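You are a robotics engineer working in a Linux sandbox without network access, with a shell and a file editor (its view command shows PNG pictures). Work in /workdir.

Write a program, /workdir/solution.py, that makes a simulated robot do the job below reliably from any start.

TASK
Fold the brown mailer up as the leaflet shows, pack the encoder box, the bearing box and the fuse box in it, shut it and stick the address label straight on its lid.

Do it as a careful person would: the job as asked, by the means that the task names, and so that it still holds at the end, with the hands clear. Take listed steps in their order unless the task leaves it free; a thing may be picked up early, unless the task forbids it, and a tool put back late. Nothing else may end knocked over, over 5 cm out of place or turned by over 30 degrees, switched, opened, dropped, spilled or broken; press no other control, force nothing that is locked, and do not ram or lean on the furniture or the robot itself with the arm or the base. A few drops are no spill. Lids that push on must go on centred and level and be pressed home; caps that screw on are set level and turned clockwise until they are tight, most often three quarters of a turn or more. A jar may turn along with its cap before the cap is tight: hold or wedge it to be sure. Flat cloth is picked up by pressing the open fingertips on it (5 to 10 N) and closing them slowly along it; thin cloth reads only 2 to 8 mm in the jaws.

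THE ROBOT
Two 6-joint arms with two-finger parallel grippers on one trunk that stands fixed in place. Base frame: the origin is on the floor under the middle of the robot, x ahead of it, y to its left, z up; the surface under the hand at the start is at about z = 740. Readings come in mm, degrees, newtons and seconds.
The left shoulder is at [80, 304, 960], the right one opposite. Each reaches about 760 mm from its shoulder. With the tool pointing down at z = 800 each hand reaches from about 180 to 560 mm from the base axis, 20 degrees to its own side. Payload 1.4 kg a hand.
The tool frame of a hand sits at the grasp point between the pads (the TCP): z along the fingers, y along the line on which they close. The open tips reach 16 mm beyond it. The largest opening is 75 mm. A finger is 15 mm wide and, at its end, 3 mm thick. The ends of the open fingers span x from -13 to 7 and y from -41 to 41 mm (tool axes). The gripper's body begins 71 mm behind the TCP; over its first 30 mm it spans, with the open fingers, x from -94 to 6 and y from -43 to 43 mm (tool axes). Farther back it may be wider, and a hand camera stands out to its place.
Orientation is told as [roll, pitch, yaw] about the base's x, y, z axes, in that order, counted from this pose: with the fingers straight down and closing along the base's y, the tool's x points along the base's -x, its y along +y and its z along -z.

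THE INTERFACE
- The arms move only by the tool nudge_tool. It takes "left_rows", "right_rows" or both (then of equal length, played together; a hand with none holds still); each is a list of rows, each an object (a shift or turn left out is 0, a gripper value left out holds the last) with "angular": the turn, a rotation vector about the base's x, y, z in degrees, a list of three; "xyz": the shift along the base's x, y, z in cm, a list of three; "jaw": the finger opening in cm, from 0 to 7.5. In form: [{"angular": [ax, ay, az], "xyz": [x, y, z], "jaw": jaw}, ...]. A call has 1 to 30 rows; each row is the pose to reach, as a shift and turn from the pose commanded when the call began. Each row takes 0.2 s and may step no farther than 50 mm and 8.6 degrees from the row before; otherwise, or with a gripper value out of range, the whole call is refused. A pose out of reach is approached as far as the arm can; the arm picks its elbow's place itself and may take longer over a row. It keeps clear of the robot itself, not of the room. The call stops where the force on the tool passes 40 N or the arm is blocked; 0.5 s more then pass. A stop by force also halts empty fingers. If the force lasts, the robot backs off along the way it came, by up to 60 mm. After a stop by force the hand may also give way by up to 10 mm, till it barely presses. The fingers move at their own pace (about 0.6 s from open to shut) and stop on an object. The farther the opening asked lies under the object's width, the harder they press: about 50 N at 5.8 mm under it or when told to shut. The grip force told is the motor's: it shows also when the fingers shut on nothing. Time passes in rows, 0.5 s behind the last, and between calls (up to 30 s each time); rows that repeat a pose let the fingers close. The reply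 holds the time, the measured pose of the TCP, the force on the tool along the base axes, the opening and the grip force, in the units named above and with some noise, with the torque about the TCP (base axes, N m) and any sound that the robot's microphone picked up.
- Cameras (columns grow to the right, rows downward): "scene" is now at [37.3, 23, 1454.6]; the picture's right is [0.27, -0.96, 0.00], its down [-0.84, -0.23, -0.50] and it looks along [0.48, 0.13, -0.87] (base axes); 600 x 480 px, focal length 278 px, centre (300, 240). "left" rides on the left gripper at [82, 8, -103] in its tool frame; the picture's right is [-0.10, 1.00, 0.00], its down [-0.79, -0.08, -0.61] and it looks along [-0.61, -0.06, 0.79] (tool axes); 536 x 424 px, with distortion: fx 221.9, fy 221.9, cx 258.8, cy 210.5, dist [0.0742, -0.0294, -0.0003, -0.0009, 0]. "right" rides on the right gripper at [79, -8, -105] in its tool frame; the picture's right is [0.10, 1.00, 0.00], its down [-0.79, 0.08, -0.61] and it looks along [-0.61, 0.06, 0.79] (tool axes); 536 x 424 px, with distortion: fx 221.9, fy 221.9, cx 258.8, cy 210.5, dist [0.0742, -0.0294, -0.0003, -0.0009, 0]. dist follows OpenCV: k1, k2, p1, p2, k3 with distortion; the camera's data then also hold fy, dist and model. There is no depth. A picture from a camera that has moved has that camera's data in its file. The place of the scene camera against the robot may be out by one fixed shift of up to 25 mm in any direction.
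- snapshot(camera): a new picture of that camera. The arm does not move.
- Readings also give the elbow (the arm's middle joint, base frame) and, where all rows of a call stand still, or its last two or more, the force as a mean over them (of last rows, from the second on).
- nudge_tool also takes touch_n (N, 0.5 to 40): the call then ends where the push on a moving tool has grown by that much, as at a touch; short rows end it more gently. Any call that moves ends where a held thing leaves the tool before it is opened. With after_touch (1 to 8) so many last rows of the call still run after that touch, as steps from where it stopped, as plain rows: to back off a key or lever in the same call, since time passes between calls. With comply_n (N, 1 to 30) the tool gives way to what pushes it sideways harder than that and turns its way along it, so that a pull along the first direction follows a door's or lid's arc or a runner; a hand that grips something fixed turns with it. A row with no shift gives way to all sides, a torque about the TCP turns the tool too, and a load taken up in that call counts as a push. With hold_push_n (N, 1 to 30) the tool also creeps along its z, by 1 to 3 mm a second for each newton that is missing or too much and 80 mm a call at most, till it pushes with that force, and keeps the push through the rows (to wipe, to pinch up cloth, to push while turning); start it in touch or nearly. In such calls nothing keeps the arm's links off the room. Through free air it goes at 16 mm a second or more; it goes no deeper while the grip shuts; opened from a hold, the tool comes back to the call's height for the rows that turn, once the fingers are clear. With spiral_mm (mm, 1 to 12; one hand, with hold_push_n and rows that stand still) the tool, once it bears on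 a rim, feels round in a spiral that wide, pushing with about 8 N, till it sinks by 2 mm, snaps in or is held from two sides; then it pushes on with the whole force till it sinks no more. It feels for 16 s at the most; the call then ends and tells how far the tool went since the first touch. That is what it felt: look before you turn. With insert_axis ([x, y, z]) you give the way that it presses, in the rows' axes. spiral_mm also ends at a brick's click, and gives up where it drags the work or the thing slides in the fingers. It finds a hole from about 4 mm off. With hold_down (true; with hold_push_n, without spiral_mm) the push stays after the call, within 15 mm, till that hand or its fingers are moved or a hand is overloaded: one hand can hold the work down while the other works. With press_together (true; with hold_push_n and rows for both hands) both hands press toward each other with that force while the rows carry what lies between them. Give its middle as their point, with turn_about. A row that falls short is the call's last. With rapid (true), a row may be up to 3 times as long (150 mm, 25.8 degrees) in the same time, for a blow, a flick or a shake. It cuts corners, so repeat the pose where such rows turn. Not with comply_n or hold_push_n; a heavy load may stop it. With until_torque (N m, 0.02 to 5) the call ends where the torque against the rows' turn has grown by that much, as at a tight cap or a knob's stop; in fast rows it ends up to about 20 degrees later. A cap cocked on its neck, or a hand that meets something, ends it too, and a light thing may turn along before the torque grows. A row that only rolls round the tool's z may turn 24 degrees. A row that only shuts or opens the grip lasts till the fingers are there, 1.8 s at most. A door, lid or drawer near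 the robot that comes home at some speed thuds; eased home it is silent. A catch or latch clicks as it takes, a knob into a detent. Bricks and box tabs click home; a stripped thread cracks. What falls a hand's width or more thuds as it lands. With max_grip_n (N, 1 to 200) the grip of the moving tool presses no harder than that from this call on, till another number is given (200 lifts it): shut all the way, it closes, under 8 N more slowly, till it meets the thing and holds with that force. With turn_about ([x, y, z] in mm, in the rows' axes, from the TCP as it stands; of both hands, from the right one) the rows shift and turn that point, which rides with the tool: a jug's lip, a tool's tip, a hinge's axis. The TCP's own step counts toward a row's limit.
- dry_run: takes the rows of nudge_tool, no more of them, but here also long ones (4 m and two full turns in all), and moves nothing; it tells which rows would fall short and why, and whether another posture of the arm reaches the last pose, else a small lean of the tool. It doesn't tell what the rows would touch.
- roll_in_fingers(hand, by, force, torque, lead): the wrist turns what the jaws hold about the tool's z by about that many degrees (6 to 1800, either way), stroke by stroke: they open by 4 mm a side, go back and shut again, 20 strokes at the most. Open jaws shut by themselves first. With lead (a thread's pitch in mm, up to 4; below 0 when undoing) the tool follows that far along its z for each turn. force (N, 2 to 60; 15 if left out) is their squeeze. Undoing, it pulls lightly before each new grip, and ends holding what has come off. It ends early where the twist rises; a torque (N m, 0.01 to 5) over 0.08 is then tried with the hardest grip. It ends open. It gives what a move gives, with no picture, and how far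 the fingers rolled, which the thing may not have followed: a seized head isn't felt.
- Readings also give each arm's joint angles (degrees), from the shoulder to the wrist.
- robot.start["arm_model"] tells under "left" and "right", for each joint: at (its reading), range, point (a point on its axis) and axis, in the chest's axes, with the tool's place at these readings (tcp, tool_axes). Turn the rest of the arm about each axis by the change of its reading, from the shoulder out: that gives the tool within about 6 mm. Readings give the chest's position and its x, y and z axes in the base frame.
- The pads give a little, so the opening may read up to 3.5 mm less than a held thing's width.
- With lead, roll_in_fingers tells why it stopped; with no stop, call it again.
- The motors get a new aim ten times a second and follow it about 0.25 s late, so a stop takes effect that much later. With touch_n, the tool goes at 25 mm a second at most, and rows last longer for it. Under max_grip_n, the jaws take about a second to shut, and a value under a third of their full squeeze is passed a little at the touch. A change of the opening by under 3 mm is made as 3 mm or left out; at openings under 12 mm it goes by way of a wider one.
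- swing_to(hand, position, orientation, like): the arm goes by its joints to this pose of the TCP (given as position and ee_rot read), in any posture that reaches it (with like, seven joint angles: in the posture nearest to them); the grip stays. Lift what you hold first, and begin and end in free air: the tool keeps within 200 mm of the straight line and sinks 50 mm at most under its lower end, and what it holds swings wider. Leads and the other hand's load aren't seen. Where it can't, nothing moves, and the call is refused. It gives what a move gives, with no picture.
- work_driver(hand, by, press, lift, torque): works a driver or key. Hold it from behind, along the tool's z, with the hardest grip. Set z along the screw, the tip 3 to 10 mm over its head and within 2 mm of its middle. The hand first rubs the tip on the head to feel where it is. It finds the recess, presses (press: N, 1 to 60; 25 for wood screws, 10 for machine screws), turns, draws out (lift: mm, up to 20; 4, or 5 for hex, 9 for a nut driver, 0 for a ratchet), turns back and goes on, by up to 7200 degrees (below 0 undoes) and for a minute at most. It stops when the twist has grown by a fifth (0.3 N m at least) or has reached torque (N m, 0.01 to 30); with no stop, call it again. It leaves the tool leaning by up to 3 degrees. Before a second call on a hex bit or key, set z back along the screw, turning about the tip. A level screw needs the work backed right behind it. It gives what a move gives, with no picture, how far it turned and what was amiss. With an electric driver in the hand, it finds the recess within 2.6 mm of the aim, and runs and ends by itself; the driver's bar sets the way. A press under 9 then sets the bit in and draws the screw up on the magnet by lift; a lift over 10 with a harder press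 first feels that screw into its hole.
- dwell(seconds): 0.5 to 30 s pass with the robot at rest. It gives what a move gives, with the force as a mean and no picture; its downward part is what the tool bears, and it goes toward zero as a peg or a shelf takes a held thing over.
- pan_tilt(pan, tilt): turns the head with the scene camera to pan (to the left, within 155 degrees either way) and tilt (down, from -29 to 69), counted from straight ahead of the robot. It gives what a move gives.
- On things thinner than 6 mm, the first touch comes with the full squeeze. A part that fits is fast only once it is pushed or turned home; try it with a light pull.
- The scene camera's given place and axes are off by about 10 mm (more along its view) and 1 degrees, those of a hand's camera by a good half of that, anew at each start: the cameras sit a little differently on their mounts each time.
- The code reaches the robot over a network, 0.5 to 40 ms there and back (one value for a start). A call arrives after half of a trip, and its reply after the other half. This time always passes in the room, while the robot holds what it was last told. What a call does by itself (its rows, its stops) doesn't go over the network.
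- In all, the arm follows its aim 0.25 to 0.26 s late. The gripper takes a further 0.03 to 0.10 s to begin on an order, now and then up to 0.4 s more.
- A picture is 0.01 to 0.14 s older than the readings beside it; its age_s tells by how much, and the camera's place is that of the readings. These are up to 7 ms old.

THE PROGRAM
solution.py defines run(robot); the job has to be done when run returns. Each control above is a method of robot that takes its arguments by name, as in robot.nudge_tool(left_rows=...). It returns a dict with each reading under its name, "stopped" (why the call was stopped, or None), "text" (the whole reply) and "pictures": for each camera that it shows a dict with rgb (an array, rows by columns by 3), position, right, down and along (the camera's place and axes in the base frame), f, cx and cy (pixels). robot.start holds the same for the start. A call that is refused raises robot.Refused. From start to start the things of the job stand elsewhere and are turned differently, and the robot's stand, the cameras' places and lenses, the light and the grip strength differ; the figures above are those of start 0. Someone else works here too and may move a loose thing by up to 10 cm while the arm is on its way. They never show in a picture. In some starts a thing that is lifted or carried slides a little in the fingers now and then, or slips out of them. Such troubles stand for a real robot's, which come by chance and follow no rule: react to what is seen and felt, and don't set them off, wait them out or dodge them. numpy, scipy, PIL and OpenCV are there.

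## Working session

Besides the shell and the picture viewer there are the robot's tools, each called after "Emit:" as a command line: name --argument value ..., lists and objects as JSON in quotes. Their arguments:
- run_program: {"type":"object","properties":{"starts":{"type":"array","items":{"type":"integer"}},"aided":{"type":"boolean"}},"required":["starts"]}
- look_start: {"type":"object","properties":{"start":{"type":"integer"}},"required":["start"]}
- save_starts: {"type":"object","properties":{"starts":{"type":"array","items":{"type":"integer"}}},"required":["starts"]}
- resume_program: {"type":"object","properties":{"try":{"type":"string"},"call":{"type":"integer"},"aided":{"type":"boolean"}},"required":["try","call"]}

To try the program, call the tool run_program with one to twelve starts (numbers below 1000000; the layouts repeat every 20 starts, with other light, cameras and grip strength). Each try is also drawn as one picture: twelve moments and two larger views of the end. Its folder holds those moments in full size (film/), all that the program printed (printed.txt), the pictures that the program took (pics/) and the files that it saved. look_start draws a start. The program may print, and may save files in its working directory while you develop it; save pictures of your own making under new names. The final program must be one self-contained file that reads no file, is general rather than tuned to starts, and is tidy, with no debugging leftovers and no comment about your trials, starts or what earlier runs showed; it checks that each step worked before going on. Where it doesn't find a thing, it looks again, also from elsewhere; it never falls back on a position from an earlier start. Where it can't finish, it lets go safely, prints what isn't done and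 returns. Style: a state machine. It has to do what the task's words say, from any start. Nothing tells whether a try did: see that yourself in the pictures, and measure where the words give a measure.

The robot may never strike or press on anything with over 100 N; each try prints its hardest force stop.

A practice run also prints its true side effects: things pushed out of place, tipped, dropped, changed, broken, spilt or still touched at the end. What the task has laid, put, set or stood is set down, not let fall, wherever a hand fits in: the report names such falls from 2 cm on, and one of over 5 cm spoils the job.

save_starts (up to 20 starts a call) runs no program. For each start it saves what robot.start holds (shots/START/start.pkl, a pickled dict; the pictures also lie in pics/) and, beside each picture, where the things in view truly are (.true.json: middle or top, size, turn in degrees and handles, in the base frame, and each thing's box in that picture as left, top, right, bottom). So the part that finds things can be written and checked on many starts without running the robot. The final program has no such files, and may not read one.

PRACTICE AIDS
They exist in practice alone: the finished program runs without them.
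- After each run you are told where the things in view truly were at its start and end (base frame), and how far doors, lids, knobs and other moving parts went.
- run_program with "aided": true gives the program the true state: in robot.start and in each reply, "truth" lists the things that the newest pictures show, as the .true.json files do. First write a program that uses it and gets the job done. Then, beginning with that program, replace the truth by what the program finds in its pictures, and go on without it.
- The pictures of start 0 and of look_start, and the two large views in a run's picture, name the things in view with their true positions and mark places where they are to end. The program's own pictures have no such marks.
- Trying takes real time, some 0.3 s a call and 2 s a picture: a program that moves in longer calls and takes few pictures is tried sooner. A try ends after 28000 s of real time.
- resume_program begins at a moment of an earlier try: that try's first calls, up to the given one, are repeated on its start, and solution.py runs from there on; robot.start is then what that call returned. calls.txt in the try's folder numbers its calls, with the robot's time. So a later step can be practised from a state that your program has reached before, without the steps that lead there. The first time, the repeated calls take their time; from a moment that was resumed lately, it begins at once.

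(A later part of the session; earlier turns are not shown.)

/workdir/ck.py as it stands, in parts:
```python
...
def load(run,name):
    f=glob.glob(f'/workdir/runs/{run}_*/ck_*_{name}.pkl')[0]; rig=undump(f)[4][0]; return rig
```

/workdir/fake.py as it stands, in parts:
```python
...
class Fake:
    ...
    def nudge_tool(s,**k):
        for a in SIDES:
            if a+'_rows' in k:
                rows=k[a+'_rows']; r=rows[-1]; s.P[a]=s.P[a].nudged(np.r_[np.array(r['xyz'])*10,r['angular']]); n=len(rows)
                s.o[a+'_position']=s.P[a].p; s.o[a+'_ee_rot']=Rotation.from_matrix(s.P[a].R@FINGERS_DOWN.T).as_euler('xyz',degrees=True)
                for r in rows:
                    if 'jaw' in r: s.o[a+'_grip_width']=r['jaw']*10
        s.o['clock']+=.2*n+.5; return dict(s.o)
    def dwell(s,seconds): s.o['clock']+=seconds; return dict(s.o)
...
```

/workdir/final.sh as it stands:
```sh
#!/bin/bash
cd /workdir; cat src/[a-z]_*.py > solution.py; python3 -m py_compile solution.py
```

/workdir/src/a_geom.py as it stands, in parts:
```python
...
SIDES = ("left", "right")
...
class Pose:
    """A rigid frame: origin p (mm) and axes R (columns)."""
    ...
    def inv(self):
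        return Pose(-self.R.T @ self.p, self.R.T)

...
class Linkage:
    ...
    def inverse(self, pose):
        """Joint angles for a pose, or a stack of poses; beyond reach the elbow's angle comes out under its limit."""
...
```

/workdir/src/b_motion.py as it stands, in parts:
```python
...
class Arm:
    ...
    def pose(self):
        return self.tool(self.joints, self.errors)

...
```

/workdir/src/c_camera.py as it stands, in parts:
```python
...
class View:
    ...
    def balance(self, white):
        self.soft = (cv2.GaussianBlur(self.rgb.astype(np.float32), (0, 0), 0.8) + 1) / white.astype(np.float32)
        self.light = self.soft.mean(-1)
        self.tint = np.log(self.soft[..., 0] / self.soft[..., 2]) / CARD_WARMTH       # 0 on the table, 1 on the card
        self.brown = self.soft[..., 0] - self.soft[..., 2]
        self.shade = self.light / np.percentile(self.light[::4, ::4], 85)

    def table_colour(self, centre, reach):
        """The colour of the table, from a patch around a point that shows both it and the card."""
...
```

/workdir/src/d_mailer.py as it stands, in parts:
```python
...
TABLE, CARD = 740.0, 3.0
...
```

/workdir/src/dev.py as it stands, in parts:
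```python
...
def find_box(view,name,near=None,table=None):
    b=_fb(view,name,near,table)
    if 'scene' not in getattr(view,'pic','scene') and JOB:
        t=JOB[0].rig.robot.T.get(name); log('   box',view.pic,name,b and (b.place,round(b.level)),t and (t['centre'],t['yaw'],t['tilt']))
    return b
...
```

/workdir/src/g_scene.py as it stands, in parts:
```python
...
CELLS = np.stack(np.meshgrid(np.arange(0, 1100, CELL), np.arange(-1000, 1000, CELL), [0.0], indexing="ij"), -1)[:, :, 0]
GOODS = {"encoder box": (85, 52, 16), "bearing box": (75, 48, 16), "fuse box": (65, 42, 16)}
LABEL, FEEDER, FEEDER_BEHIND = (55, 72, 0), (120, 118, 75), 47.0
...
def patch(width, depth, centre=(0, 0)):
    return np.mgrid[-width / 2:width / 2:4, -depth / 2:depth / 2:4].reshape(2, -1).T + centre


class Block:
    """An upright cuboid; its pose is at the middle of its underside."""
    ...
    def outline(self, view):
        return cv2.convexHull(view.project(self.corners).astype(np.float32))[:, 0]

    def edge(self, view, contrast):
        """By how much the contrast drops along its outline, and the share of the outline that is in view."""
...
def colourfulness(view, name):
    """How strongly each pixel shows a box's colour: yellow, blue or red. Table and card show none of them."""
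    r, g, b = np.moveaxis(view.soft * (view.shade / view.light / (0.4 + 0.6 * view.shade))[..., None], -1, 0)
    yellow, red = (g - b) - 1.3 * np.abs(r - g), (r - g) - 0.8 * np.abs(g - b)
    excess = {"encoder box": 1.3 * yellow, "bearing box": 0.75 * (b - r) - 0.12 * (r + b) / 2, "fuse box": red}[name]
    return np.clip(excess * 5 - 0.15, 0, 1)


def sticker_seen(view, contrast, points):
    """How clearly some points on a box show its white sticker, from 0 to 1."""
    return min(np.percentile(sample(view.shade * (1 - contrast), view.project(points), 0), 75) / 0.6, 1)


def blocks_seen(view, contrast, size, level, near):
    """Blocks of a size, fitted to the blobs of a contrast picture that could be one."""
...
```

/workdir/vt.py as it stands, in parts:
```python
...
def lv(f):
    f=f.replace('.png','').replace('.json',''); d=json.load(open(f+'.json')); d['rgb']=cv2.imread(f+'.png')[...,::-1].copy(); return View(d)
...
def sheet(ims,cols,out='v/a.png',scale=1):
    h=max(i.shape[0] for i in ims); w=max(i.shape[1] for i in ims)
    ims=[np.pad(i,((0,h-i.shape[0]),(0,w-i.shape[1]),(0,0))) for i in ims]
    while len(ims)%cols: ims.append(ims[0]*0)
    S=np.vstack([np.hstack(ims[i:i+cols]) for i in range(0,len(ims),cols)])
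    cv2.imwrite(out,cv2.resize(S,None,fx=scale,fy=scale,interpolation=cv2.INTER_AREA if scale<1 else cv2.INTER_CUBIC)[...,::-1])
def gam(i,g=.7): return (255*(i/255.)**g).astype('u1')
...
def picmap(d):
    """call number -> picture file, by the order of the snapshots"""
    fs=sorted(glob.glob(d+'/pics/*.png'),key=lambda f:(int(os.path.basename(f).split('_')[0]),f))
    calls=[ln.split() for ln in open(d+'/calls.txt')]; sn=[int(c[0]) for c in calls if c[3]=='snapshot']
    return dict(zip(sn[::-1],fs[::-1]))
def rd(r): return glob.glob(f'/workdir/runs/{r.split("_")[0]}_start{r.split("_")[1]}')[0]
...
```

```bash
cd /workdir; cat > t48.py <<'EOF'
from vt import *
import pickle
d=rd('171_104')
def hv(n,d=d,side='left'):
    v=lv(d+f'/pics/{n}.png')
    im=v.rgb[20:100,150:400].reshape(-1,3).astype(float); w=np.median(im,0); v.balance(w/w.mean())
    return v
for n in ('681_left','693_left','695_left','703_left','705_left','738_left','740_left'):
    v=hv(n); size=np.array(GOODS['bearing box']); c=colourfulness(v,'bearing box')
    near=Block(size,(576,457,180))
    print(n,np.round(v.pose.p),'p85 light',np.percentile(v.light,85))
    for b in blocks_seen(v,c,size,TABLE,near):
        print('   ',np.round(b.place),round(b.level),np.round(b.edge(v,c),2),round(sticker_seen(v,c,b.pose(patch(*0.55*size[:2])@np.eye(3)[:2]+Z*size[2])),2))
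for n in ('683_scene','698_scene'):
    v=lv(d+f'/pics/{n}.png'); v.balance(v.table_colour(np.array([440,0,TABLE]),(130,450)))
    b=find_box(v,'bearing box'); print(n,b.place)
EOF
python3 t48.py; sed -n 60,170p src/dev.py
```

```text
681_left [476. 471. 910.] p85 light 124.24564
    [581. 468. 181.] 730 [0.15 1.  ] 1
    [649. 460.   0.] 732 [0.44 1.  ] 1
    [667. 460.  90.] 728 [0.17 1.  ] 1
693_left [466. 464. 885.] p85 light 119.89371
    [588. 457. 181.] 733 [0.68 1.  ] 1
    [588. 457.   1.] 733 [0.68 1.  ] 1
    [565. 442.  91.] 751 [0.31 1.  ] 1
695_left [477. 468. 905.] p85 light 135.60217
    [579. 469. 182.] 732 [0.14 1.  ] 1
703_left [467. 462. 889.] p85 light 124.17488
    [586. 453. 181.] 733 [0.69 1.  ] 1
    [586. 453.   1.] 733 [0.69 1.  ] 1
    [566. 438.  92.] 749 [0.33 1.  ] 1
705_left [471. 468. 903.] p85 light 127.25894
    [600. 462. 179.] 752 [0.17 1.  ] 1
    [623. 462.   1.] 751 [0.44 1.  ] 1
    [658. 457.  88.] 729 [0.17 1.  ] 1
738_left [466. 466. 895.] p85 light 116.67358
    [559. 444. 180.] 728 [0.22 1.  ] 1
    [546. 449.   3.] 729 [0.42 1.  ] 1
    [532. 431.  92.] 733 [0.34 1.  ] 1
740_left [435. 455. 897.] p85 light 122.84206
    [601. 462. 180.] 749 [0.55 1.  ] 1
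    [605. 462.   1.] 746 [0.67 1.  ] 1
    [596. 475.  91.] 741 [0.33 1.  ] 1
683_scene [593.55926514 424.45062256 177.17242432]
698_scene [593.93609619 424.40081787 177.54492188]
    st=robot.start; best=None
    for f in sorted(glob.glob('/workdir/runs/*/cks.txt'),key=os.path.getmtime,reverse=True)[:40]:
        for ln in open(f):
            w=ln.split(); e=np.abs(np.array(w[3:],float)-np.r_[st['left_position'],st['right_position']]).max()+min(abs(st['clock']-float(w[2])),5)/3
            if best is None or e<best[0]-.1: best=e,os.path.dirname(f)+f'/ck_{w[0]}_{w[1]}.pkl',int(w[0])
    print('restored',best[1],round(best[0],1)); job,T=undump(best[1]); r=Counting(robot,best[2]); r.T={**T,**r.T}; job.rig.robot=r; job.rig.take(st); job.troubles=Job(r).troubles if 'left' in st.get('pictures',{}) and 'right' in st['pictures'] else (Trouble,r.Refused,ValueError,IndexError,cv2.error); job.tries.clear(); return job
_g=np.array([(u,v,-1.5) for u in np.arange(-243,244,5.) for v in np.arange(-119,276,5.)]); _o=PANEL_MAP[((_g[:,1]+300)*2).astype(int),((_g[:,0]+300)*2).astype(int)]
FINE,FINE_PANEL=np.vstack([_g[_o>=0],RIM]),np.r_[_o[_o>=0],RIM_PANEL]
def touching(m,pose,w,lim=2):
    q=pose.inv()(m.locate(FINE,FINE_PANEL)); out=[]
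    for nm,h in zip(('f-','f+','body','wrist','cam'),hand_faces(round(w))):
        d=(q@h[:,:3].T+h[:,3]).max(1)-1.5
        for i in np.unique(FINE_PANEL[d<lim]):
            k=np.nonzero(FINE_PANEL==i)[0]; k=k[d[k].argmin()]
            out.append(f"{nm}:{SHORT[TRUE[PANELS[i].name]] if i else 'floor'}{d[k]:.0f}"+(f"@{q[k].round().astype(int).tolist()}".replace(' ','') if nm[0]=='f' and q[k][2]<5 else ''))
    return ' '.join(out)
def wrapped(cls,name):
    def deco(f):
        old=getattr(cls,name); setattr(cls,name,lambda self,*a,**k:f(old,self,*a,**k))
    return deco
@wrapped(Rig,'play')
def _(old,rig,paths,settle=0,**k):
    f=sys._getframe(2)
    while f.f_code.co_name in('play','go','<lambda>','_'): f=f.f_back
    tag=f.f_code.co_name+('<'+f.f_back.f_code.co_name if f.f_code.co_name in('reach','press','let_go') else '')
    low=min(a.margin(s.pose) for a,st in paths.items() for s in st)
    try: old(rig,paths,settle,**k)
    finally:
        t=true_mailer(rig); m=rig.mailer
        if m:
            here=Mailer(m.place+(t.place-rig.t0.place),t.angles) if t and getattr(rig,'t0',None) else m
            shown=getattr(rig,'shown',None); changed=t and (shown is None or np.abs(np.r_[t.place-shown.place,t.angles-shown.angles]).max()>.95)
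            if not tag.startswith('reach') or changed or low<0:
                log(f' [{rig.robot.n}] {tag}: '+''.join(f'{a.side[0]}{here.pose.inv()(a.pose(TIP)).round().astype(int).tolist()} e{(a.pose.minus(a.goal)[:3]@m.pose.R).round().astype(int).tolist()} w{a.width:.1f} {"F"+str(a.force.round().astype(int).tolist())+" " if np.linalg.norm(a.force)>14 else ""}'.replace(', ',',') for a in paths)+(f'LOW{low:.0f} ' if low<0 else '')+(shape(t,shown) if changed else '')+(''.join(f' |{a.side[0]} '+touching(here,a.pose,a.width) for a in paths) if t else ''))
            if changed: rig.shown=t
@wrapped(Rig,'look')
def _(old,rig,arm):
    v=old(rig,arm); v.pic=f'{rig.robot.n}_{arm.side}'; v.white=arm.white; return v
@wrapped(Rig,'overview')
def _(old,rig):
    v=old(rig); v.pic=f'{rig.robot.n}_scene'; v.white=rig.white; return v
@wrapped(Rig,'resync')
def _(old,rig,arm):
    old(rig,arm); log('   resync',arm.side)
@wrapped(Route,'__init__')
def _(old,r,arm,start,end,w,w2,*a):
    old(r,arm,start,end,w,w2,*a); p=[r.penalty(x,y,w2 if i else w) for i,(x,y) in enumerate(zip(r.poses,r.poses[1:]))]
    if max(p)>0 or r.ends[1][2]<0: log('   ROUTE',arm.side,'penalty',np.round(p),'ends',np.round([e[2] for e in r.ends]))
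@wrapped(Job,'fitted')
def _(old,job,views,guesses,shift=3.0):
    rig=job.rig; t=true_mailer(rig); spreads=guesses[0][1]; dump((views,[g[0] for g in guesses],spreads,shift,t),f'fit_{rig.robot.n}.pkl'); fit=old(job,views,guesses,shift); m=fit.mailer
    if t:
        d=m.place-t.place; d[2]=wrap(d[2]); rig.t0=Mailer(t.place+0,t.angles); rig.t0.place[2]=m.place[2]-d[2]; rig.t0.place[2]=t.place[2]
        log(f' [{rig.robot.n}] SEE {len(views)}v {fit.agreeing}/{fit.expected} d{d} '+' '.join(f'{SHORT[k]}={m[n]:.0f}/{t[n]:.0f}'+'!'*int(abs(m[n]-t[n])>4) for n,k in TRUE.items() if abs(m[n]-t[n])>2 or (n in spreads and spreads[n]>5)))
    else: log(f' [{rig.robot.n}] SEE {len(views)}v {fit.agreeing}/{fit.expected} {shape(m)}')
    return fit
@wrapped(Job,'still_there')
def _(old,job,arm):
    r=old(job,arm); t=true_mailer(job.rig); d=t and job.rig.mailer.place-t.place; log(f' [{job.rig.robot.n}] GLANCE {r} d{d}'); return r
@wrapped(Job,'sight_blank')
def _(old,job):
    old(job); t=true_mailer(job.rig); log('   cal',len(job.sightings),'blank',job.rig.mailer.place,t and t.place)
    for a in job.rig.arms.values(): log('   ',a.errors)
_way=way_to
def way_to(rig,m,goal):
    c,g,p=_way(rig,m,goal); log(f'   WAY cost {c:.0f} best goal {goal.min():.0f}@{PLACES[goal.argmin()]}',g and (type(g).__name__,getattr(g,'arm',rig.left).side,getattr(g,'pose',Pose()).p),g and p[-1]); return c,g,p
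_fb=find_box
def find_box(view,name,near=None,table=None):
    b=_fb(view,name,near,table)
    if 'scene' not in getattr(view,'pic','scene') and JOB:
        t=JOB[0].rig.robot.T.get(name); log('   box',view.pic,name,b and (b.place,round(b.level)),t and (t['centre'],t['yaw'],t['tilt']))
    return b
JOB=[]
for _n in [n for n in STATES]:
    def _mk(n):
        @wrapped(Job,n)
        def _(old,job):
            name=n+(str(job.fold_number) if n=='fold' else str(len(job.packed)) if n=='pack' else ''); r=job.rig.robot
            if r.n: checkpoint(job,name)
            t=true_mailer(job.rig); log(f'== {name} {FOLDS[job.fold_number].name if n=="fold" else ""} call {r.n} t={r.clock:.0f} real={time.time()-T0[0]:.0f} {t and shape(t)}')
            if DEV['stop'] and name==DEV['stop']: raise SystemExit
            try: return old(job)
            except job.troubles as e:
                log('!! TROUBLE',name,str(e)[:120])
                if not isinstance(e,(Trouble,r.Refused)): say(traceback.format_exc()[-700:])
                if DEV['abort']: print('TROUBLE',name,e); raise SystemExit
                raise
    _mk(_n)
T0=[0]
def run(robot):
    LOG[0]=open('log.txt','w'); T0[0]=time.time()
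    job=Job(Counting(robot)) if robot.start['clock']==0 else restore(robot); JOB.append(job)
    try:
        if DEV['hook']: DEV['hook'](job)
        job.run()
    except SystemExit: pass
    except Exception: say(traceback.format_exc()[-900:])
    t=true_mailer(job.rig); say('END',job.state,job.fold_number,len(job.packed),f't={job.rig.robot.clock:.0f}',t and shape(t))
@wrapped(Rig,'glance')
def _(old,rig,guess,arms=(),shift=3.0):
    m=old(rig,guess,arms,shift); t=true_mailer(rig)
    if not arms:
        log(f' [{rig.robot.n}] MID',m and (m.place-guess.mailer.place,round(m['lid']),round(m['tuck'])),t and (t.place-rig.t0.place,t['lid'],t['tuck']))
        if m and t: rig.t0=Mailer(t.place+0,t.angles)
    return m
```

```bash
cd /workdir; python3 - <<'EOF'
import json,numpy as np
for n in ('679_left','681_left','693_left','695_left','703_left','705_left','738_left','740_left','745_left','747_left'):
    try: d=json.load(open(f'runs/171_start104/pics/{n}.json'))
    except Exception as e: print(n,e); continue
    print(n,np.round(d['position']),np.round(d['along'],3),round(np.degrees(np.arcsin(-d['along'][2])),1),{k:v for k,v in d.items() if k not in('position','along','right','down','dist','f','fy','cx','cy','model')})
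EOF
sed -n 636,660p runs/171_start104/calls.txt; python3 - <<'EOF'
import sys; sys.path.insert(0,'/workdir')
from vt import *
d=rd('171_104')
ims=[]
for n in ('693_left','695_left','705_left'):
    v=lv(d+f'/pics/{n}.png'); im=gam(v.rgb).copy()
    b=Block(GOODS['bearing box'],(588,457,181),733); cv2.polylines(im,[b.outline(v).astype(np.int32)],True,(255,0,0),1); ims.append(im)
sheet(ims,3,scale=.8)
EOF
```

```text
679_left [468. 461. 886.] [ 0.746 -0.09  -0.66 ] 41.3 {'age_s': 0.029}
681_left [476. 471. 910.] [ 0.862 -0.055 -0.503] 30.2 {'age_s': 0.043}
693_left [466. 464. 885.] [ 0.745 -0.082 -0.662] 41.4 {'age_s': 0.035}
695_left [477. 468. 905.] [ 0.857 -0.054 -0.512] 30.8 {'age_s': 0.028}
703_left [467. 462. 889.] [ 0.752 -0.088 -0.653] 40.8 {'age_s': 0.038}
705_left [471. 468. 903.] [ 0.853 -0.055 -0.52 ] 31.3 {'age_s': 0.044}
738_left [466. 466. 895.] [ 0.766 -0.076 -0.638] 39.6 {'age_s': 0.033}
740_left [435. 455. 897.] [ 0.799 -0.055 -0.599] 36.8 {'age_s': 0.046}
745_left [489. 472. 906.] [ 0.881 -0.054 -0.47 ] 28.0 {'age_s': 0.039}
747_left [474. 463. 908.] [ 0.805 -0.064 -0.59 ] 36.1 {'age_s': 0.042}
636 1077.7 s dwell
637 1078.8 s dwell
638 1079.9 s dwell
639 1079.9 s snapshot
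640 1081.4 s nudge_tool
641 1081.5 s snapshot
642 1084.5 s nudge_tool
643 1084.5 s snapshot
644 1087.6 s nudge_tool
645 1091.4 s nudge_tool
646 1091.4 s snapshot
647 1091.4 s snapshot
648 1091.5 s snapshot
649 1095.8 s nudge_tool
650 1096.9 s dwell
651 1098.0 s dwell
652 1099.1 s dwell
653 1099.1 s snapshot
654 1100.9 s nudge_tool
655 1100.9 s snapshot
656 1104.0 s nudge_tool
657 1107.4 s nudge_tool
658 1107.4 s snapshot
659 1111.0 s nudge_tool
660 1112.2 s dwell
```

View /workdir/v/a.png

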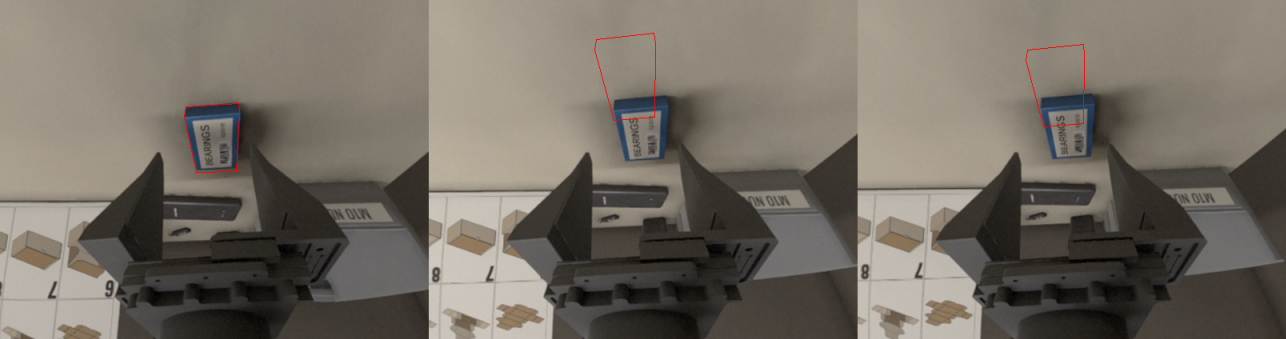

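```bash
cd /workdir; cat > solution.py <<'EOF'
import numpy as np, time
def show(tag,o):
    print(tag,round(o['clock'],2),o['left_position'],o['left_ee_rot'],o['left_joint angles'],o['left_ft_force'],o['left_ft_torque'])
def run(robot):
    show('start',robot.start); print(robot.start['text'][:300])
    for i in range(14):
        o=robot.snapshot(camera='left'); p=o['pictures']['left']
        print('snap',np.round(p['position']),round(np.degrees(np.arcsin(-p['along'][2])),1),o.get('clock'),o.get('left_joint angles'))
        time.sleep(0.02)
    for i in range(5):
        show('dwell',robot.dwell(seconds=0.5+0.013*i))
EOF
```

```text
(no output)
```

Emit:
resume_program --try "171_start104" --call 649 --aided true

```text
start 104: the program ran to its end; ended at 1102 s after 19 calls; force stops 0; side effects: none; picture: runs/172_start104/film.png
truly, at the start (base frame, mm): brown mailer middle [381.0, 39.0, 741.0], turned -94.0 degrees; encoder box middle [578.0, 373.0, 748.0], turned 28.0 degrees; brown mailer inside top [385.0, 39.0, 743.0], turned -94.0 degrees; bearing box middle [576.0, 457.0, 748.0], turned 180.0 degrees; fuse box middle [517.0, 258.0, 748.0], turned -120.0 degrees; address label middle [377.0, -287.0, 815.0], turned -67.0 degrees; brown mailer left inner wall middle [394.0, 242.0, 741.0], turned to -0.0 degrees (shut 90.0, open 0.0); brown mailer left wall top middle [391.0, 203.0, 741.0], turned to -0.0 degrees (shut 90.0, open 0.0); brown mailer left outer wall middle [389.0, 164.0, 741.0], turned to -0.0 degrees (shut 90.0, open 0.0); label feeder middle [420.0, -268.0, 777.0], turned -67.0 degrees; brown mailer left front ear middle [306.0, 149.0, 741.0], turned to -0.0 degrees (shut 90.0, open 0.0); brown mailer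 left back ear middle [469.0, 139.0, 741.0], turned to 0.0 degrees (shut 90.0, open 0.0); brown mailer right inner wall middle [368.0, -165.0, 741.0], turned to -0.0 degrees (shut 90.0, open 0.0); brown mailer left lid wing middle [550.0, 132.0, 741.0], turned to 0.0 degrees (shut 90.0, open 0.0); brown mailer front wall middle [298.0, 44.0, 741.0], turned to -0.0 degrees (shut 90.0, open 0.0); brown mailer back wall middle [464.0, 34.0, 741.0], turned to -0.0 degrees (shut 90.0, open 0.0)
truly, at the end (base frame, mm): brown mailer middle [417.0, 55.0, 741.0], turned -31.0 degrees; encoder box middle [421.0, 59.0, 751.0], turned -31.0 degrees; brown mailer inside top [420.0, 58.0, 743.0], turned -31.0 degrees; bearing box middle [576.0, 457.0, 748.0], turned 180.0 degrees; fuse box middle [328.0, 617.0, 748.0], turned -130.0 degrees; address label middle [377.0, -287.0, 815.0], turned -67.0 degrees; power bank middle [730.0, 420.0, 748.0], turned -10.0 degrees; brown mailer front wall middle [393.0, 15.0, 778.0], turned to 88.8 degrees (shut 90.0, open 0.0); brown mailer right wall top middle [490.0, 10.0, 815.0], turned to 87.8 degrees (shut 90.0, open 0.0); brown mailer left wall top middle [345.0, 99.0, 815.0], turned to 89.0 degrees (shut 90.0, open 0.0); brown mailer right lid wing middle [519.0, 75.0, 860.0], turned to 91.3 degrees (shut 90.0, open 0.0); brown mailer left lid wing middle [390.0, 154.0, 860.0], turned to 93.9 degrees (shut 90.0, open 0.0); brown mailer tuck flap middle [480.0, 157.0, 896.0], turned to 64.1 degrees (shut 90.0, open 0.0); brown mailer lid middle [462.0, 128.0, 839.0], turned to -55.7 degrees (shut 90.0, open 0.0); brown mailer right inner wall middle [487.0, 12.0, 779.0], turned to 91.7 degrees (shut 90.0, open 0.0); brown mailer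 left inner wall middle [348.0, 97.0, 779.0], turned to 90.4 degrees (shut 90.0, open 0.0)
truly, parts that move: brown mailer left inner wall turns from 90 (shut) to 0 (open) degrees: -0 at the start, -0.1 to 96.4 on the way, 90.4 at the end; brown mailer left wall top turns from 90 (shut) to 0 (open) degrees: -0 at the start, -0.7 to 128.6 on the way, 89 at the end; brown mailer left outer wall turns from 90 (shut) to 0 (open) degrees: -0 at the start, -0.1 to 105.3 on the way, 89.6 at the end; brown mailer left front ear turns from 90 (shut) to 0 (open) degrees: -0 at the start, -0 to 111.3 on the way, 89.4 at the end; brown mailer left back ear turns from 90 (shut) to 0 (open) degrees: 0 at the start, -0.1 to 112.8 on the way, 89.4 at the end; brown mailer right inner wall turns from 90 (shut) to 0 (open) degrees: -0 at the start, -0.1 to 108.1 on the way, 91.7 at the end; brown mailer left lid wing turns from 90 (shut) to 0 (open) degrees: 0 at the start, 0 to 172 on the way, 93.9 at the end; brown mailer front wall turns from 90 (shut) to 0 (open) degrees: -0 at the start, -0 to 108.6 on the way, 88.8 at the end
start 1095.8 [568.7, 454.2, 809.1] [-2.9, -12.3, 1.7] [-17.5, 76.0, 0.0, 21.0, 71.9, 83.9, -15.5] [3.7, 1.6, 0.5] [-0.05, 0.03, -0.02]
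clock: 1095.8
left_position: [568.7, 454.2, 809.1]
left_ee_rot: [-2.9, -12.3, 1.7]
left_ft_force: [3.7, 1.6, 0.5]
left_mean force: [-3.62, -1.53, -0.09]
left_ft_torque: [-0.05, 0.03, -0.02]
left_grip_width: 75.0
left_gripper_force: 0.1
left_joint angles: [-17.5, 76.0, 0.0, 21.0, 71.9, 83.9, -15.5]
l
snap [468. 465. 894.] 39.9 None None
snap [468. 465. 892.] 40.3 None None
snap [467. 464. 891.] 40.8 None None
snap [467. 464. 890.] 41.0 None None
snap [466. 464. 888.] 41.4 None None
snap [465. 464. 886.] 41.7 None None
snap [465. 464. 885.] 42.0 None None
snap [464. 464. 883.] 42.2 None None
snap [464. 463. 882.] 42.5 None None
snap [464. 463. 880.] 42.7 None None
snap [463. 463. 880.] 42.9 None None
snap [463. 463. 881.] 42.8 None None
snap [464. 463. 882.] 42.6 None None
snap [464. 463. 883.] 42.5 None None
dwell 1097.4 [564.8, 453.6, 799.1] [-3.2, -11.0, 1.9] [-17.5, 77.2, 0.0, 20.8, 72.1, 83.9, -15.5] [5.0, 1.2, -1.4] [-0.09, 0.04, -0.04]
dwell 1098.4 [563.2, 453.0, 797.1] [-3.3, -10.6, 1.9] [-17.6, 77.2, 0.0, 21.3, 72.1, 83.9, -15.5] [4.8, 1.5, -0.8] [-0.07, 0.04, -0.07]
dwell 1099.4 [563.1, 453.1, 797.2] [-3.3, -10.6, 1.9] [-17.6, 77.2, 0.0, 21.3, 72.1, 83.9, -15.5] [4.9, 1.9, -1.3] [-0.09, 0.04, -0.04]
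dwell 1100.4 [563.1, 453.2, 797.2] [-3.3, -10.6, 1.9] [-17.6, 77.2, 0.0, 21.3, 72.1, 83.9, -15.5] [4.9, 1.3, -0.5] [-0.1, 0.04, -0.07]
dwell 1101.5 [563.1, 453.3, 797.3] [-3.3, -10.6, 1.9] [-17.6, 77.2, 0.0, 21.4, 72.1, 83.9, -15.5] [6.0, 1.2, -0.9] [-0.07, 0.08, -0.09]
```

```bash
cd /workdir; ls -la --time-style=full-iso runs/172_start104 | head; ls runs/172_start104/pics | grep png | tail -22 | tr '\n' ' '; python3 - <<'EOF'
import glob,os,cv2,json,numpy as np
fs=sorted(glob.glob('runs/172_start104/pics/*left.png'),key=lambda f:int(os.path.basename(f).split('_')[0]))
fs+=[f'runs/171_start104/pics/{n}_left.png' for n in (679,681,693,695,703,705,717,719,727,729,738,740,745)]
for f in fs[-30:]:
    im=cv2.imread(f).astype(float); m=(im[...,0]-im[...,2]>30); y,x=np.nonzero(m); d=json.load(open(f[:-3]+'json'))
    print(f[5:8],os.path.basename(f),len(x) and (round(x.mean()),round(y.mean())),np.round(d['position']),round(np.degrees(np.arcsin(-d['along'][2])),1),d.get('age_s'))
EOF
```

```text
total 1120
drwxr-xr-x   4 agent agent    4096 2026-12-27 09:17:19.219859654 +0000 .
drwxr-xr-x 254 agent agent   12288 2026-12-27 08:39:42.007764449 +0000 ..
-rw-r--r--   1 agent agent   14389 1970-01-01 00:00:00.000000000 +0000 calls.txt
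drwxr-xr-x   2 agent agent    4096 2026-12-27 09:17:19.211859654 +0000 film
-rw-r--r--   1 agent agent 1096476 1970-01-01 00:00:00.000000000 +0000 film.png
drwxr-xr-x   2 agent agent    4096 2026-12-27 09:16:05.727433469 +0000 pics
-rw-r--r--   1 agent agent    1633 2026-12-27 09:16:14.168803927 +0000 printed.txt
-rw-r--r--   1 agent agent     582 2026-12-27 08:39:42.011344245 +0000 solution.py
710_left.png 711_left.png 712_left.png 713_left.png 714_left.png 715_left.png 716_left.png 717_left.png 718_left.png 719_left.png 720_left.png 721_left.png 722_left.png 723_left.png 172 710_left.png (238, 69) [468. 465. 894.] 39.9 0.055
172 711_left.png (238, 68) [468. 465. 892.] 40.3 0.049
172 712_left.png (239, 71) [467. 464. 891.] 40.8 0.033
172 713_left.png (239, 73) [467. 464. 890.] 41.0 0.029
172 714_left.png (240, 75) [466. 464. 888.] 41.4 0.036
172 715_left.png (240, 77) [465. 464. 886.] 41.7 0.043
172 716_left.png (241, 78) [465. 464. 885.] 42.0 0.05
172 717_left.png (241, 80) [464. 464. 883.] 42.2 0.024
172 718_left.png (241, 81) [464. 463. 882.] 42.5 0.03
172 719_left.png (241, 82) [464. 463. 880.] 42.7 0.024
172 720_left.png (241, 82) [463. 463. 880.] 42.9 0.031
172 721_left.png (241, 81) [463. 463. 881.] 42.8 0.028
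172 722_left.png (241, 81) [464. 463. 882.] 42.6 0.025
172 723_left.png (241, 81) [464. 463. 883.] 42.5 0.055
171 679_left.png (267, 160) [468. 461. 886.] 41.3 0.029
171 681_left.png (259, 150) [476. 471. 910.] 30.2 0.043
171 693_left.png (264, 161) [466. 464. 885.] 41.4 0.035
171 695_left.png (264, 155) [477. 468. 905.] 30.8 0.028
171 703_left.png (263, 154) [467. 462. 889.] 40.8 0.038
171 705_left.png (261, 152) [471. 468. 903.] 31.3 0.044
171 717_left.png (262, 158) [466. 464. 886.] 41.2 0.054
171 719_left.png (264, 148) [477. 468. 910.] 30.4 0.055
171 727_left.png (263, 163) [466. 461. 883.] 41.7 0.037
171 729_left.png (262, 155) [473. 468. 904.] 30.7 0.053
171 738_left.png (241, 85) [466. 466. 895.] 39.6 0.033
171 740_left.png (273, 192) [435. 455. 897.] 36.8 0.046
171 745_left.png (230, 43) [489. 472. 906.] 28.0 0.039
```

```bash
cd /workdir; cat > solution.py <<'EOF'
import numpy as np, time
def show(tag,o):
    print(tag,round(o['clock'],2),o['left_position'],o['left_ee_rot'],o['left_joint angles'],o['left_ft_force'],o['left_ft_torque'],o['stopped'])
def snap(robot):
    o=robot.snapshot(camera='left'); p=o['pictures']['left']; im=np.asarray(p['rgb']).astype(float); y,x=np.nonzero(im[...,2]-im[...,0]>30)
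    print('   snap',np.round(p['position']),round(np.degrees(np.arcsin(-p['along'][2])),1),(round(x.mean()),round(y.mean())))
def run(robot):
    show('start',robot.start); print(robot.start['text'][-500:])
    snap(robot); robot.snapshot(camera='scene')
    for i in range(5):
        show('dwell',robot.dwell(seconds=0.5)); snap(robot)
    robot.snapshot(camera='scene')
    for a in (-8,8):
        show('nudge',robot.nudge_tool(left_rows=[{'angular':[0,a,0],'xyz':[0,0,0]}]*3)); snap(robot)
        for i in range(2):
            show('dwell',robot.dwell(seconds=0.5)); snap(robot)
EOF
```

```text
(no output)
```

Emit:
resume_program --try "171_start104" --call 649 --aided true

```text
start 104: the program ran to its end; ended at 1107 s after 25 calls; force stops 0; side effects: none; picture: runs/173_start104/film.png
truly, at the start (base frame, mm): brown mailer middle [381.0, 39.0, 741.0], turned -94.0 degrees; encoder box middle [578.0, 373.0, 748.0], turned 28.0 degrees; brown mailer inside top [385.0, 39.0, 743.0], turned -94.0 degrees; bearing box middle [576.0, 457.0, 748.0], turned 180.0 degrees; fuse box middle [517.0, 258.0, 748.0], turned -120.0 degrees; address label middle [377.0, -287.0, 815.0], turned -67.0 degrees; brown mailer left inner wall middle [394.0, 242.0, 741.0], turned to -0.0 degrees (shut 90.0, open 0.0); brown mailer left wall top middle [391.0, 203.0, 741.0], turned to -0.0 degrees (shut 90.0, open 0.0); brown mailer left outer wall middle [389.0, 164.0, 741.0], turned to -0.0 degrees (shut 90.0, open 0.0); label feeder middle [420.0, -268.0, 777.0], turned -67.0 degrees; brown mailer left front ear middle [306.0, 149.0, 741.0], turned to -0.0 degrees (shut 90.0, open 0.0); brown mailer left back ear middle [469.0, 139.0, 741.0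], turned to 0.0 degrees (shut 90.0, open 0.0); brown mailer right inner wall middle [368.0, -165.0, 741.0], turned to -0.0 degrees (shut 90.0, open 0.0); brown mailer left lid wing middle [550.0, 132.0, 741.0], turned to 0.0 degrees (shut 90.0, open 0.0); brown mailer front wall middle [298.0, 44.0, 741.0], turned to -0.0 degrees (shut 90.0, open 0.0); brown mailer back wall middle [464.0, 34.0, 741.0], turned to -0.0 degrees (shut 90.0, open 0.0)
truly, at the end (base frame, mm): brown mailer middle [417.0, 55.0, 741.0], turned -31.0 degrees; encoder box middle [421.0, 59.0, 751.0], turned -31.0 degrees; brown mailer inside top [420.0, 58.0, 743.0], turned -31.0 degrees; bearing box middle [576.0, 457.0, 748.0], turned 180.0 degrees; fuse box middle [328.0, 617.0, 748.0], turned -130.0 degrees; address label middle [377.0, -287.0, 815.0], turned -67.0 degrees; power bank middle [730.0, 420.0, 748.0], turned -10.0 degrees; brown mailer front wall middle [393.0, 15.0, 778.0], turned to 88.8 degrees (shut 90.0, open 0.0); brown mailer right wall top middle [490.0, 10.0, 815.0], turned to 87.8 degrees (shut 90.0, open 0.0); brown mailer left wall top middle [345.0, 99.0, 815.0], turned to 89.0 degrees (shut 90.0, open 0.0); brown mailer right lid wing middle [519.0, 75.0, 860.0], turned to 91.3 degrees (shut 90.0, open 0.0); brown mailer left lid wing middle [390.0, 154.0, 860.0], turned to 93.9 degrees (shut 90.0, open 0.0); parts bin middle [790.0, 600.0, 802.0], turned -92.0 degrees; brown mailer tuck flap middle [480.0, 157.0, 896.0], turned to 64.1 degrees (shut 90.0, open 0.0); brown mailer lid middle [462.0, 128.0, 839.0], turned to -55.7 degrees (shut 90.0, open 0.0); brown mailer right inner wall middle [487.0, 12.0, 779.0], turned to 91.7 degrees (shut 90.0, open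 0.0)
truly, parts that move: brown mailer left inner wall turns from 90 (shut) to 0 (open) degrees: -0 at the start, -0 to 90.4 on the way, 90.4 at the end; brown mailer left wall top turns from 90 (shut) to 0 (open) degrees: -0 at the start, -0 to 89 on the way, 89 at the end; brown mailer left outer wall turns from 90 (shut) to 0 (open) degrees: -0 at the start, -0 to -0 on the way, -0 at the end; brown mailer left front ear turns from 90 (shut) to 0 (open) degrees: -0 at the start, -0 to -0 on the way, -0 at the end; brown mailer left back ear turns from 90 (shut) to 0 (open) degrees: 0 at the start, 0 to 0 on the way, 0 at the end; brown mailer right inner wall turns from 90 (shut) to 0 (open) degrees: -0 at the start, -0 to 91.7 on the way, 91.7 at the end; brown mailer left lid wing turns from 90 (shut) to 0 (open) degrees: 0 at the start, 0 to 93.9 on the way, 93.9 at the end; brown mailer front wall turns from 90 (shut) to 0 (open) degrees: -0 at the start, -0 to 88.8 on the way, 88.8 at the end
, 63.2]
right_ft_force: [-2.4, -3.0, -2.7]
right_mean force: [-2.97, -3.27, -2.61]
right_ft_torque: [-0.04, 0.07, 0.08]
right_grip_width: 33.8
right_gripper_force: 0.1
right_joint angles: [40.0, 7.0, 0.0, 88.8, 53.5, 79.7, -19.8]
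right_elbow: [100.0, -267.0, 1222.2]
left joints allow a turn about the tool's z of: [100.0, -130.0]
chest position: [-0.1, 0.1, 959.9]
chest axes: [[1.0, 0.0, 0.0], [0.0, 1.0, 0.0], [0.0, 0.0, 1.0]]
head pan, tilt: [0.1, 60.1]
   snap [468. 465. 894.] 39.9 (238, 68)
dwell 1096.8 [564.7, 453.4, 798.9] [-3.2, -11.0, 1.9] [-17.5, 77.3, 0.0, 20.8, 72.2, 83.9, -15.5] [4.9, 1.8, -0.5] [-0.05, 0.03, -0.04] None
   snap [467. 464. 886.] 41.1 (244, 92)
dwell 1097.9 [564.8, 453.5, 799.1] [-3.2, -11.0, 1.9] [-17.5, 77.2, 0.0, 20.8, 72.1, 83.9, -15.5] [5.1, 1.1, -1.3] [-0.07, 0.05, -0.07] None
   snap [467. 464. 886.] 41.0 (263, 152)
dwell 1098.9 [563.1, 453.0, 797.1] [-3.3, -10.6, 1.9] [-17.6, 77.2, 0.0, 21.3, 72.1, 83.9, -15.5] [6.7, 2.0, -1.1] [-0.06, 0.04, -0.04] None
   snap [466. 464. 885.] 41.4 (265, 163)
dwell 1099.9 [563.1, 453.0, 797.2] [-3.3, -10.6, 1.9] [-17.6, 77.2, 0.0, 21.3, 72.1, 83.9, -15.5] [6.1, 1.9, -2.1] [-0.08, 0.01, -0.07] None
   snap [466. 464. 885.] 41.4 (265, 163)
dwell 1101.0 [563.1, 453.1, 797.3] [-3.3, -10.6, 1.9] [-17.6, 77.2, 0.0, 21.3, 72.1, 83.9, -15.5] [5.6, 1.4, -1.7] [-0.08, 0.04, -0.02] None
   snap [466. 464. 885.] 41.4 (264, 162)
nudge 1102.1 [561.9, 458.5, 809.0] [-1.1, -19.2, 2.0] [-18.2, 58.1, 0.0, 56.9, 46.9, 83.7, -15.5] [-4.9, -1.4, -1.1] [0.08, 0.06, -0.04] None
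   snap [453. 465. 882.] 33.1 (269, 217)
dwell 1103.2 [567.5, 460.3, 818.0] [-0.5, -21.0, 1.8] [-18.3, 57.0, 0.0, 57.1, 45.8, 83.7, -15.5] [-8.3, -3.3, -0.8] [0.09, -0.02, 0.0] None
   snap [456. 466. 887.] 31.4 (247, 207)
dwell 1104.2 [567.1, 460.3, 817.7] [-0.6, -20.9, 1.8] [-18.3, 57.0, 0.0, 57.1, 45.9, 83.7, -15.5] [-8.5, -3.3, -0.6] [0.12, -0.05, -0.04] None
   snap [456. 466. 887.] 31.5 (249, 143)
nudge 1105.3 [571.9, 460.2, 814.1] [-2.5, -13.5, 2.3] [-18.0, 76.6, 0.0, 18.8, 72.3, 83.9, -15.4] [1.6, 0.3, 0.1] [-0.07, -0.03, -0.04] None
   snap [470. 469. 897.] 38.7 (228, 73)
dwell 1106.4 [561.9, 457.0, 800.1] [-3.4, -10.6, 2.4] [-18.0, 78.3, 0.0, 18.3, 74.0, 83.9, -15.4] [4.4, 1.5, -0.7] [-0.08, 0.06, -0.03] None
   snap [465. 468. 888.] 41.4 (224, 62)
dwell 1107.4 [564.0, 457.6, 800.1] [-3.2, -11.1, 2.4] [-18.0, 78.3, 0.0, 18.5, 73.4, 83.9, -15.4] [3.3, 1.9, -1.2] [-0.03, 0.07, -0.04] None
   snap [466. 468. 887.] 41.0 (242, 120)
```

```bash
cd /workdir; ./final.sh; grep -n "JOINT_MIN" src/a_geom.py; sed -n '/^JOINT_MIN/,/^def hand_parts/p' src/a_geom.py; python3 - <<'EOF'
import pickle
s=pickle.load(open('/workdir/shots/0/start.pkl','rb'))
for j in s['arm_model']['left']['joints'] if 'joints' in s['arm_model']['left'] else s['arm_model']['left'].items(): print(j)
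EOF
```

```text
112:JOINT_MIN = np.array([-148, -88, 15, -88, 2, -118.0])
JOINT_MIN = np.array([-148, -88, 15, -88, 2, -118.0])
JOINT_MAX = np.array([173, 118, 175, 88, 178, 118.0])
UPPER_ARM, FOREARM, WRIST = 264.0, np.array([245.0, 0, 60]), 74.0
WRIST_TO_TCP = np.array([44.0, 0, 166.3])
TOOL_AT_ZERO = np.array([[0, 0, 1], [0, 1, 0], [-1, 0, 0.0]])


class Linkage:
    """One arm's kinematics; joint angles in degrees as the robot reads them."""

    def __init__(self, side):
        self.sign = 1 if side == "right" else -1
        self.root = np.array([60.0, -300.0 * self.sign, 960.0])

    def chain(self, q):
        """The tool's pose, and a point and the axis of each joint."""
        s = self.sign
        R1 = turn(Z * s * q[0])
        R2 = R1 @ turn(Y * q[1])
        R3 = R2 @ turn(Y * (q[2] - 90))
        R4 = R3 @ turn(Y * q[3])
        R5 = R4 @ turn(Z * s * (90 - q[4]))
        R = R5 @ turn(X * s * q[5]) @ TOOL_AT_ZERO
        shoulder = self.root + 20 * R1[:, 0]
        elbow = shoulder + UPPER_ARM * R2[:, 2]
        bend = elbow + R3 @ FOREARM
        wrist = bend + WRIST * R4[:, 0]
        points = np.array([self.root, shoulder, elbow, bend, wrist, wrist])
        axes = np.array([s * Z, R1[:, 1], R1[:, 1], R1[:, 1], -s * R4[:, 2], s * R5[:, 0]])
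        return Pose(wrist + R @ WRIST_TO_TCP, R), points, axes

    def forward(self, q):
        return self.chain(q)[0]

    def spine(self, q):
        """Points along the arm from the shoulder to the end of the wrist's motor."""
        _, points, axes = self.chain(q)
        return np.vstack([points[1:5], points[4] - 45 * self.sign * axes[4]])

    def inverse(self, pose):
        """Joint angles for a pose, or a stack of poses; beyond reach the elbow's angle comes out under its limit."""
        x, y, up = np.moveaxis(pose.p - pose.R @ WRIST_TO_TCP - self.root, -1, 0)
        azimuth = np.degrees(np.arctan2(y, x))
        along, across = pose.R[..., 2], pose.R[..., 0]
        ahead = lambda v: v[..., 0] * cosd(azimuth) + v[..., 1] * sind(azimuth)
        aside = lambda v: v[..., 1] * cosd(azimuth) - v[..., 0] * sind(azimuth)
        swing = np.degrees(np.arcsin(np.clip(aside(along), -1, 1)))
        pitch = wrap(np.degrees(np.arctan2(-along[..., 2], ahead(along))) - 90) + 90
        out = np.hypot(x, y) - 20 - WRIST * cosd(pitch)
        up = up + WRIST * sind(pitch)
        fore = np.linalg.norm(FOREARM)
        c = (out ** 2 + up ** 2 - UPPER_ARM ** 2 - fore ** 2) / (2 * UPPER_ARM * fore)
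        bend = np.arccos(np.clip(c, -1, 1))
        q2 = np.degrees(np.arctan2(out, up) - np.arctan2(fore * np.sin(bend), UPPER_ARM + fore * np.cos(bend)))
        q3 = np.degrees(bend + np.arctan2(FOREARM[2], FOREARM[0]))
        forward = ahead(across) * cosd(pitch) - across[..., 2] * sind(pitch)
        upward = ahead(across) * sind(pitch) + across[..., 2] * cosd(pitch)
        roll = np.degrees(np.arctan2(aside(across) * cosd(swing) - forward * sind(swing), -upward))
        s = self.sign
        return np.stack([s * azimuth, q2, q3 - 100 * np.maximum(c - 1, 0), pitch - q2 - q3 + 90, 90 - s * swing, s * roll], -1)

    def jacobian(self, q):
        """Metres of the TCP per radian of each joint."""
        pose, points, axes = self.chain(q)
        return np.cross(axes, (pose.p - points) / 1000).T


@functools.cache
def hand_parts(width):
('at', [-11.75, 2.84, 0.0, 107.83, 68.49, 90.27, -13.02])
('range', [[-148.0, 173.0], [-88.0, 118.0], [0.0, 0.0], [2.0, 175.0], [-88.0, 88.0], [2.0, 178.0], [-118.0, 118.0]])
('point', [[60.0, 300.0, -40.9], [79.6, 304.0, 0.0], [79.6, 304.0, 0.0], [92.4, 306.7, 263.7], [337.6, 357.7, 233.3], [377.3, 366.0, 159.9], [339.1, 358.2, 124.0]])
('axis', [[0.0, 0.0, -1.0], [-0.2036, 0.9791, 0.0], [0.0, 0.0, 0.0], [-0.2036, 0.9791, 0.0], [-0.2036, 0.9791, 0.0], [0.979, 0.2036, 0.0147], [-0.0134, -0.0077, 0.9999]])
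('slides', [False, False, False, False, False, False, False])
('tcp', [296.9, 360.2, -7.5])
('tool_axes', [[-0.9997, 0.0222, -0.0133], [0.0221, 0.9997, 0.008], [0.0134, 0.0077, -0.9999]])
```

```bash
cd /workdir; cat > t49.py <<'EOF'
from vt import *
import pickle
st=pickle.load(open('shots/0/start.pkl','rb'))
arms={s:Arm(s,st) for s in SIDES}
for d in sorted(glob.glob(f'/workdir/runs/{sys.argv[1]}_start*')):
    out=[]
    for f in sorted(glob.glob(d+'/pics/*.json'),key=lambda f:int(os.path.basename(f).split('_')[0])):
        side='left' if 'left' in f else 'right' if 'right' in f else None
        if not side or 'true' in f: continue
        j=json.load(open(f)); a=arms[side]
        p=Pose(j['position'],np.column_stack([j['right'],j['down'],j['along']]))*a.mount.inv(); q=a.link.inverse(p)
        if q[2]<45: out.append(f"{os.path.basename(f)[:-5]}:{q[2]:.0f}")
    print(d[-8:],' '.join(out))
EOF
python3 t49.py 171; python3 t49.py 170; python3 - <<'EOF'
import sys; sys.path.insert(0,'/workdir')
from vt import *
for r,(a,b) in (('171_101',(85,200)),('171_105',(960,1090)),('171_107',(1000,1130))):
    d=rd(r); pm=picmap(d)
    calls={int(ln.split()[0]):ln.split() for ln in open(d+'/calls.txt')}
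    print(r,' '.join(f"{c}:{os.path.basename(pm[c])[:-4]}" for c in sorted(pm) if a<float(calls[c][1])<b))
EOF
```

```text
start100 035_right:41 043_right:27 064_right:22 083_left:28 090_left:44 096_left:34 415_right:37 452_right:40
start101 015_left:37 039_left:26 271_right:42 286_right:40 519_right:43
start103 010_left:40 046_left:37 173_right:40 206_right:41 228_left:44
start104 006_left:34 182_right:38 193_right:36 215_right:40 645_left:12 647_left:37 655_left:13 657_left:40 669_left:13 671_left:41 679_left:12 681_left:37 693_left:12 695_left:37 703_left:13 705_left:41 717_left:12 719_left:36 727_left:13 729_left:41 738_left:14 745_left:28 747_left:17
start105 019_left:39 175_right:39 205_right:36 227_left:39 403_right:35 440_right:34
start106 006_left:27 012_left:39 018_left:34 036_left:41 042_left:42 083_right:45 279_left:35 439_right:41 476_right:43
start107 010_left:25 016_left:27 019_left:27 033_left:36 036_left:41 176_right:34 198_right:25 417_right:43 456_right:44
start109 196_right:36
_start28 010_left:43 022_left:34 046_left:41 054_right:31 084_right:43 211_right:27 222_right:41 272_left:33 298_left:36 477_right:31 517_right:33
_start30 010_left:25 019_left:37 031_left:31 037_left:39 043_left:37 051_right:22 060_right:32 072_right:42 090_left:28 102_left:41 212_right:45 230_right:20 427_right:45
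_start31 010_left:30 022_left:42 046_left:13 107_left:43 223_right:39 250_right:37 278_left:33
_start32 043_right:34 045_right:24 069_right:28 185_right:39 192_right:39 211_right:40 406_right:43 443_right:44
_start33 051_right:45 160_right:41 162_right:38 179_right:27
_start36 016_left:25 032_left:41 038_left:32 044_left:24 271_left:37 451_right:40 492_right:42
_start38 010_left:38 022_left:43 046_left:13 054_right:42 087_right:40 096_left:36 194_right:42 216_right:22 425_right:35 459_right:40
_start42 013_left:13 025_left:45 031_left:40 068_right:42 090_left:13 216_right:35 460_right:41 498_right:41 866_right:44
171_101 61:074_right 63:076_scene 64:077_scene 65:078_scene 67:080_left 72:086_left 82:099_left 96:116_scene 98:118_left 112:135_scene 116:139_left 117:140_right 120:143_scene 122:145_left
171_105 555:597_scene 556:598_left 557:599_right 566:608_scene 570:612_left 571:613_right 573:615_left 575:617_left 581:623_scene 582:624_right 593:635_scene 594:636_left 595:637_right 600:642_left 603:645_scene 605:647_left 611:653_scene 615:657_right 623:665_scene 624:666_left 625:667_right 630:672_left
171_107 593:634_left 599:640_scene 600:641_right 608:649_scene 609:650_left 613:654_right 618:659_left 625:666_scene 626:667_right 636:677_scene 637:678_left 638:679_right 640:681_left 643:684_scene 648:689_left 654:695_scene 655:696_right 663:704_scene 664:705_left 665:706_right 670:711_left 676:717_scene 677:718_right
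```

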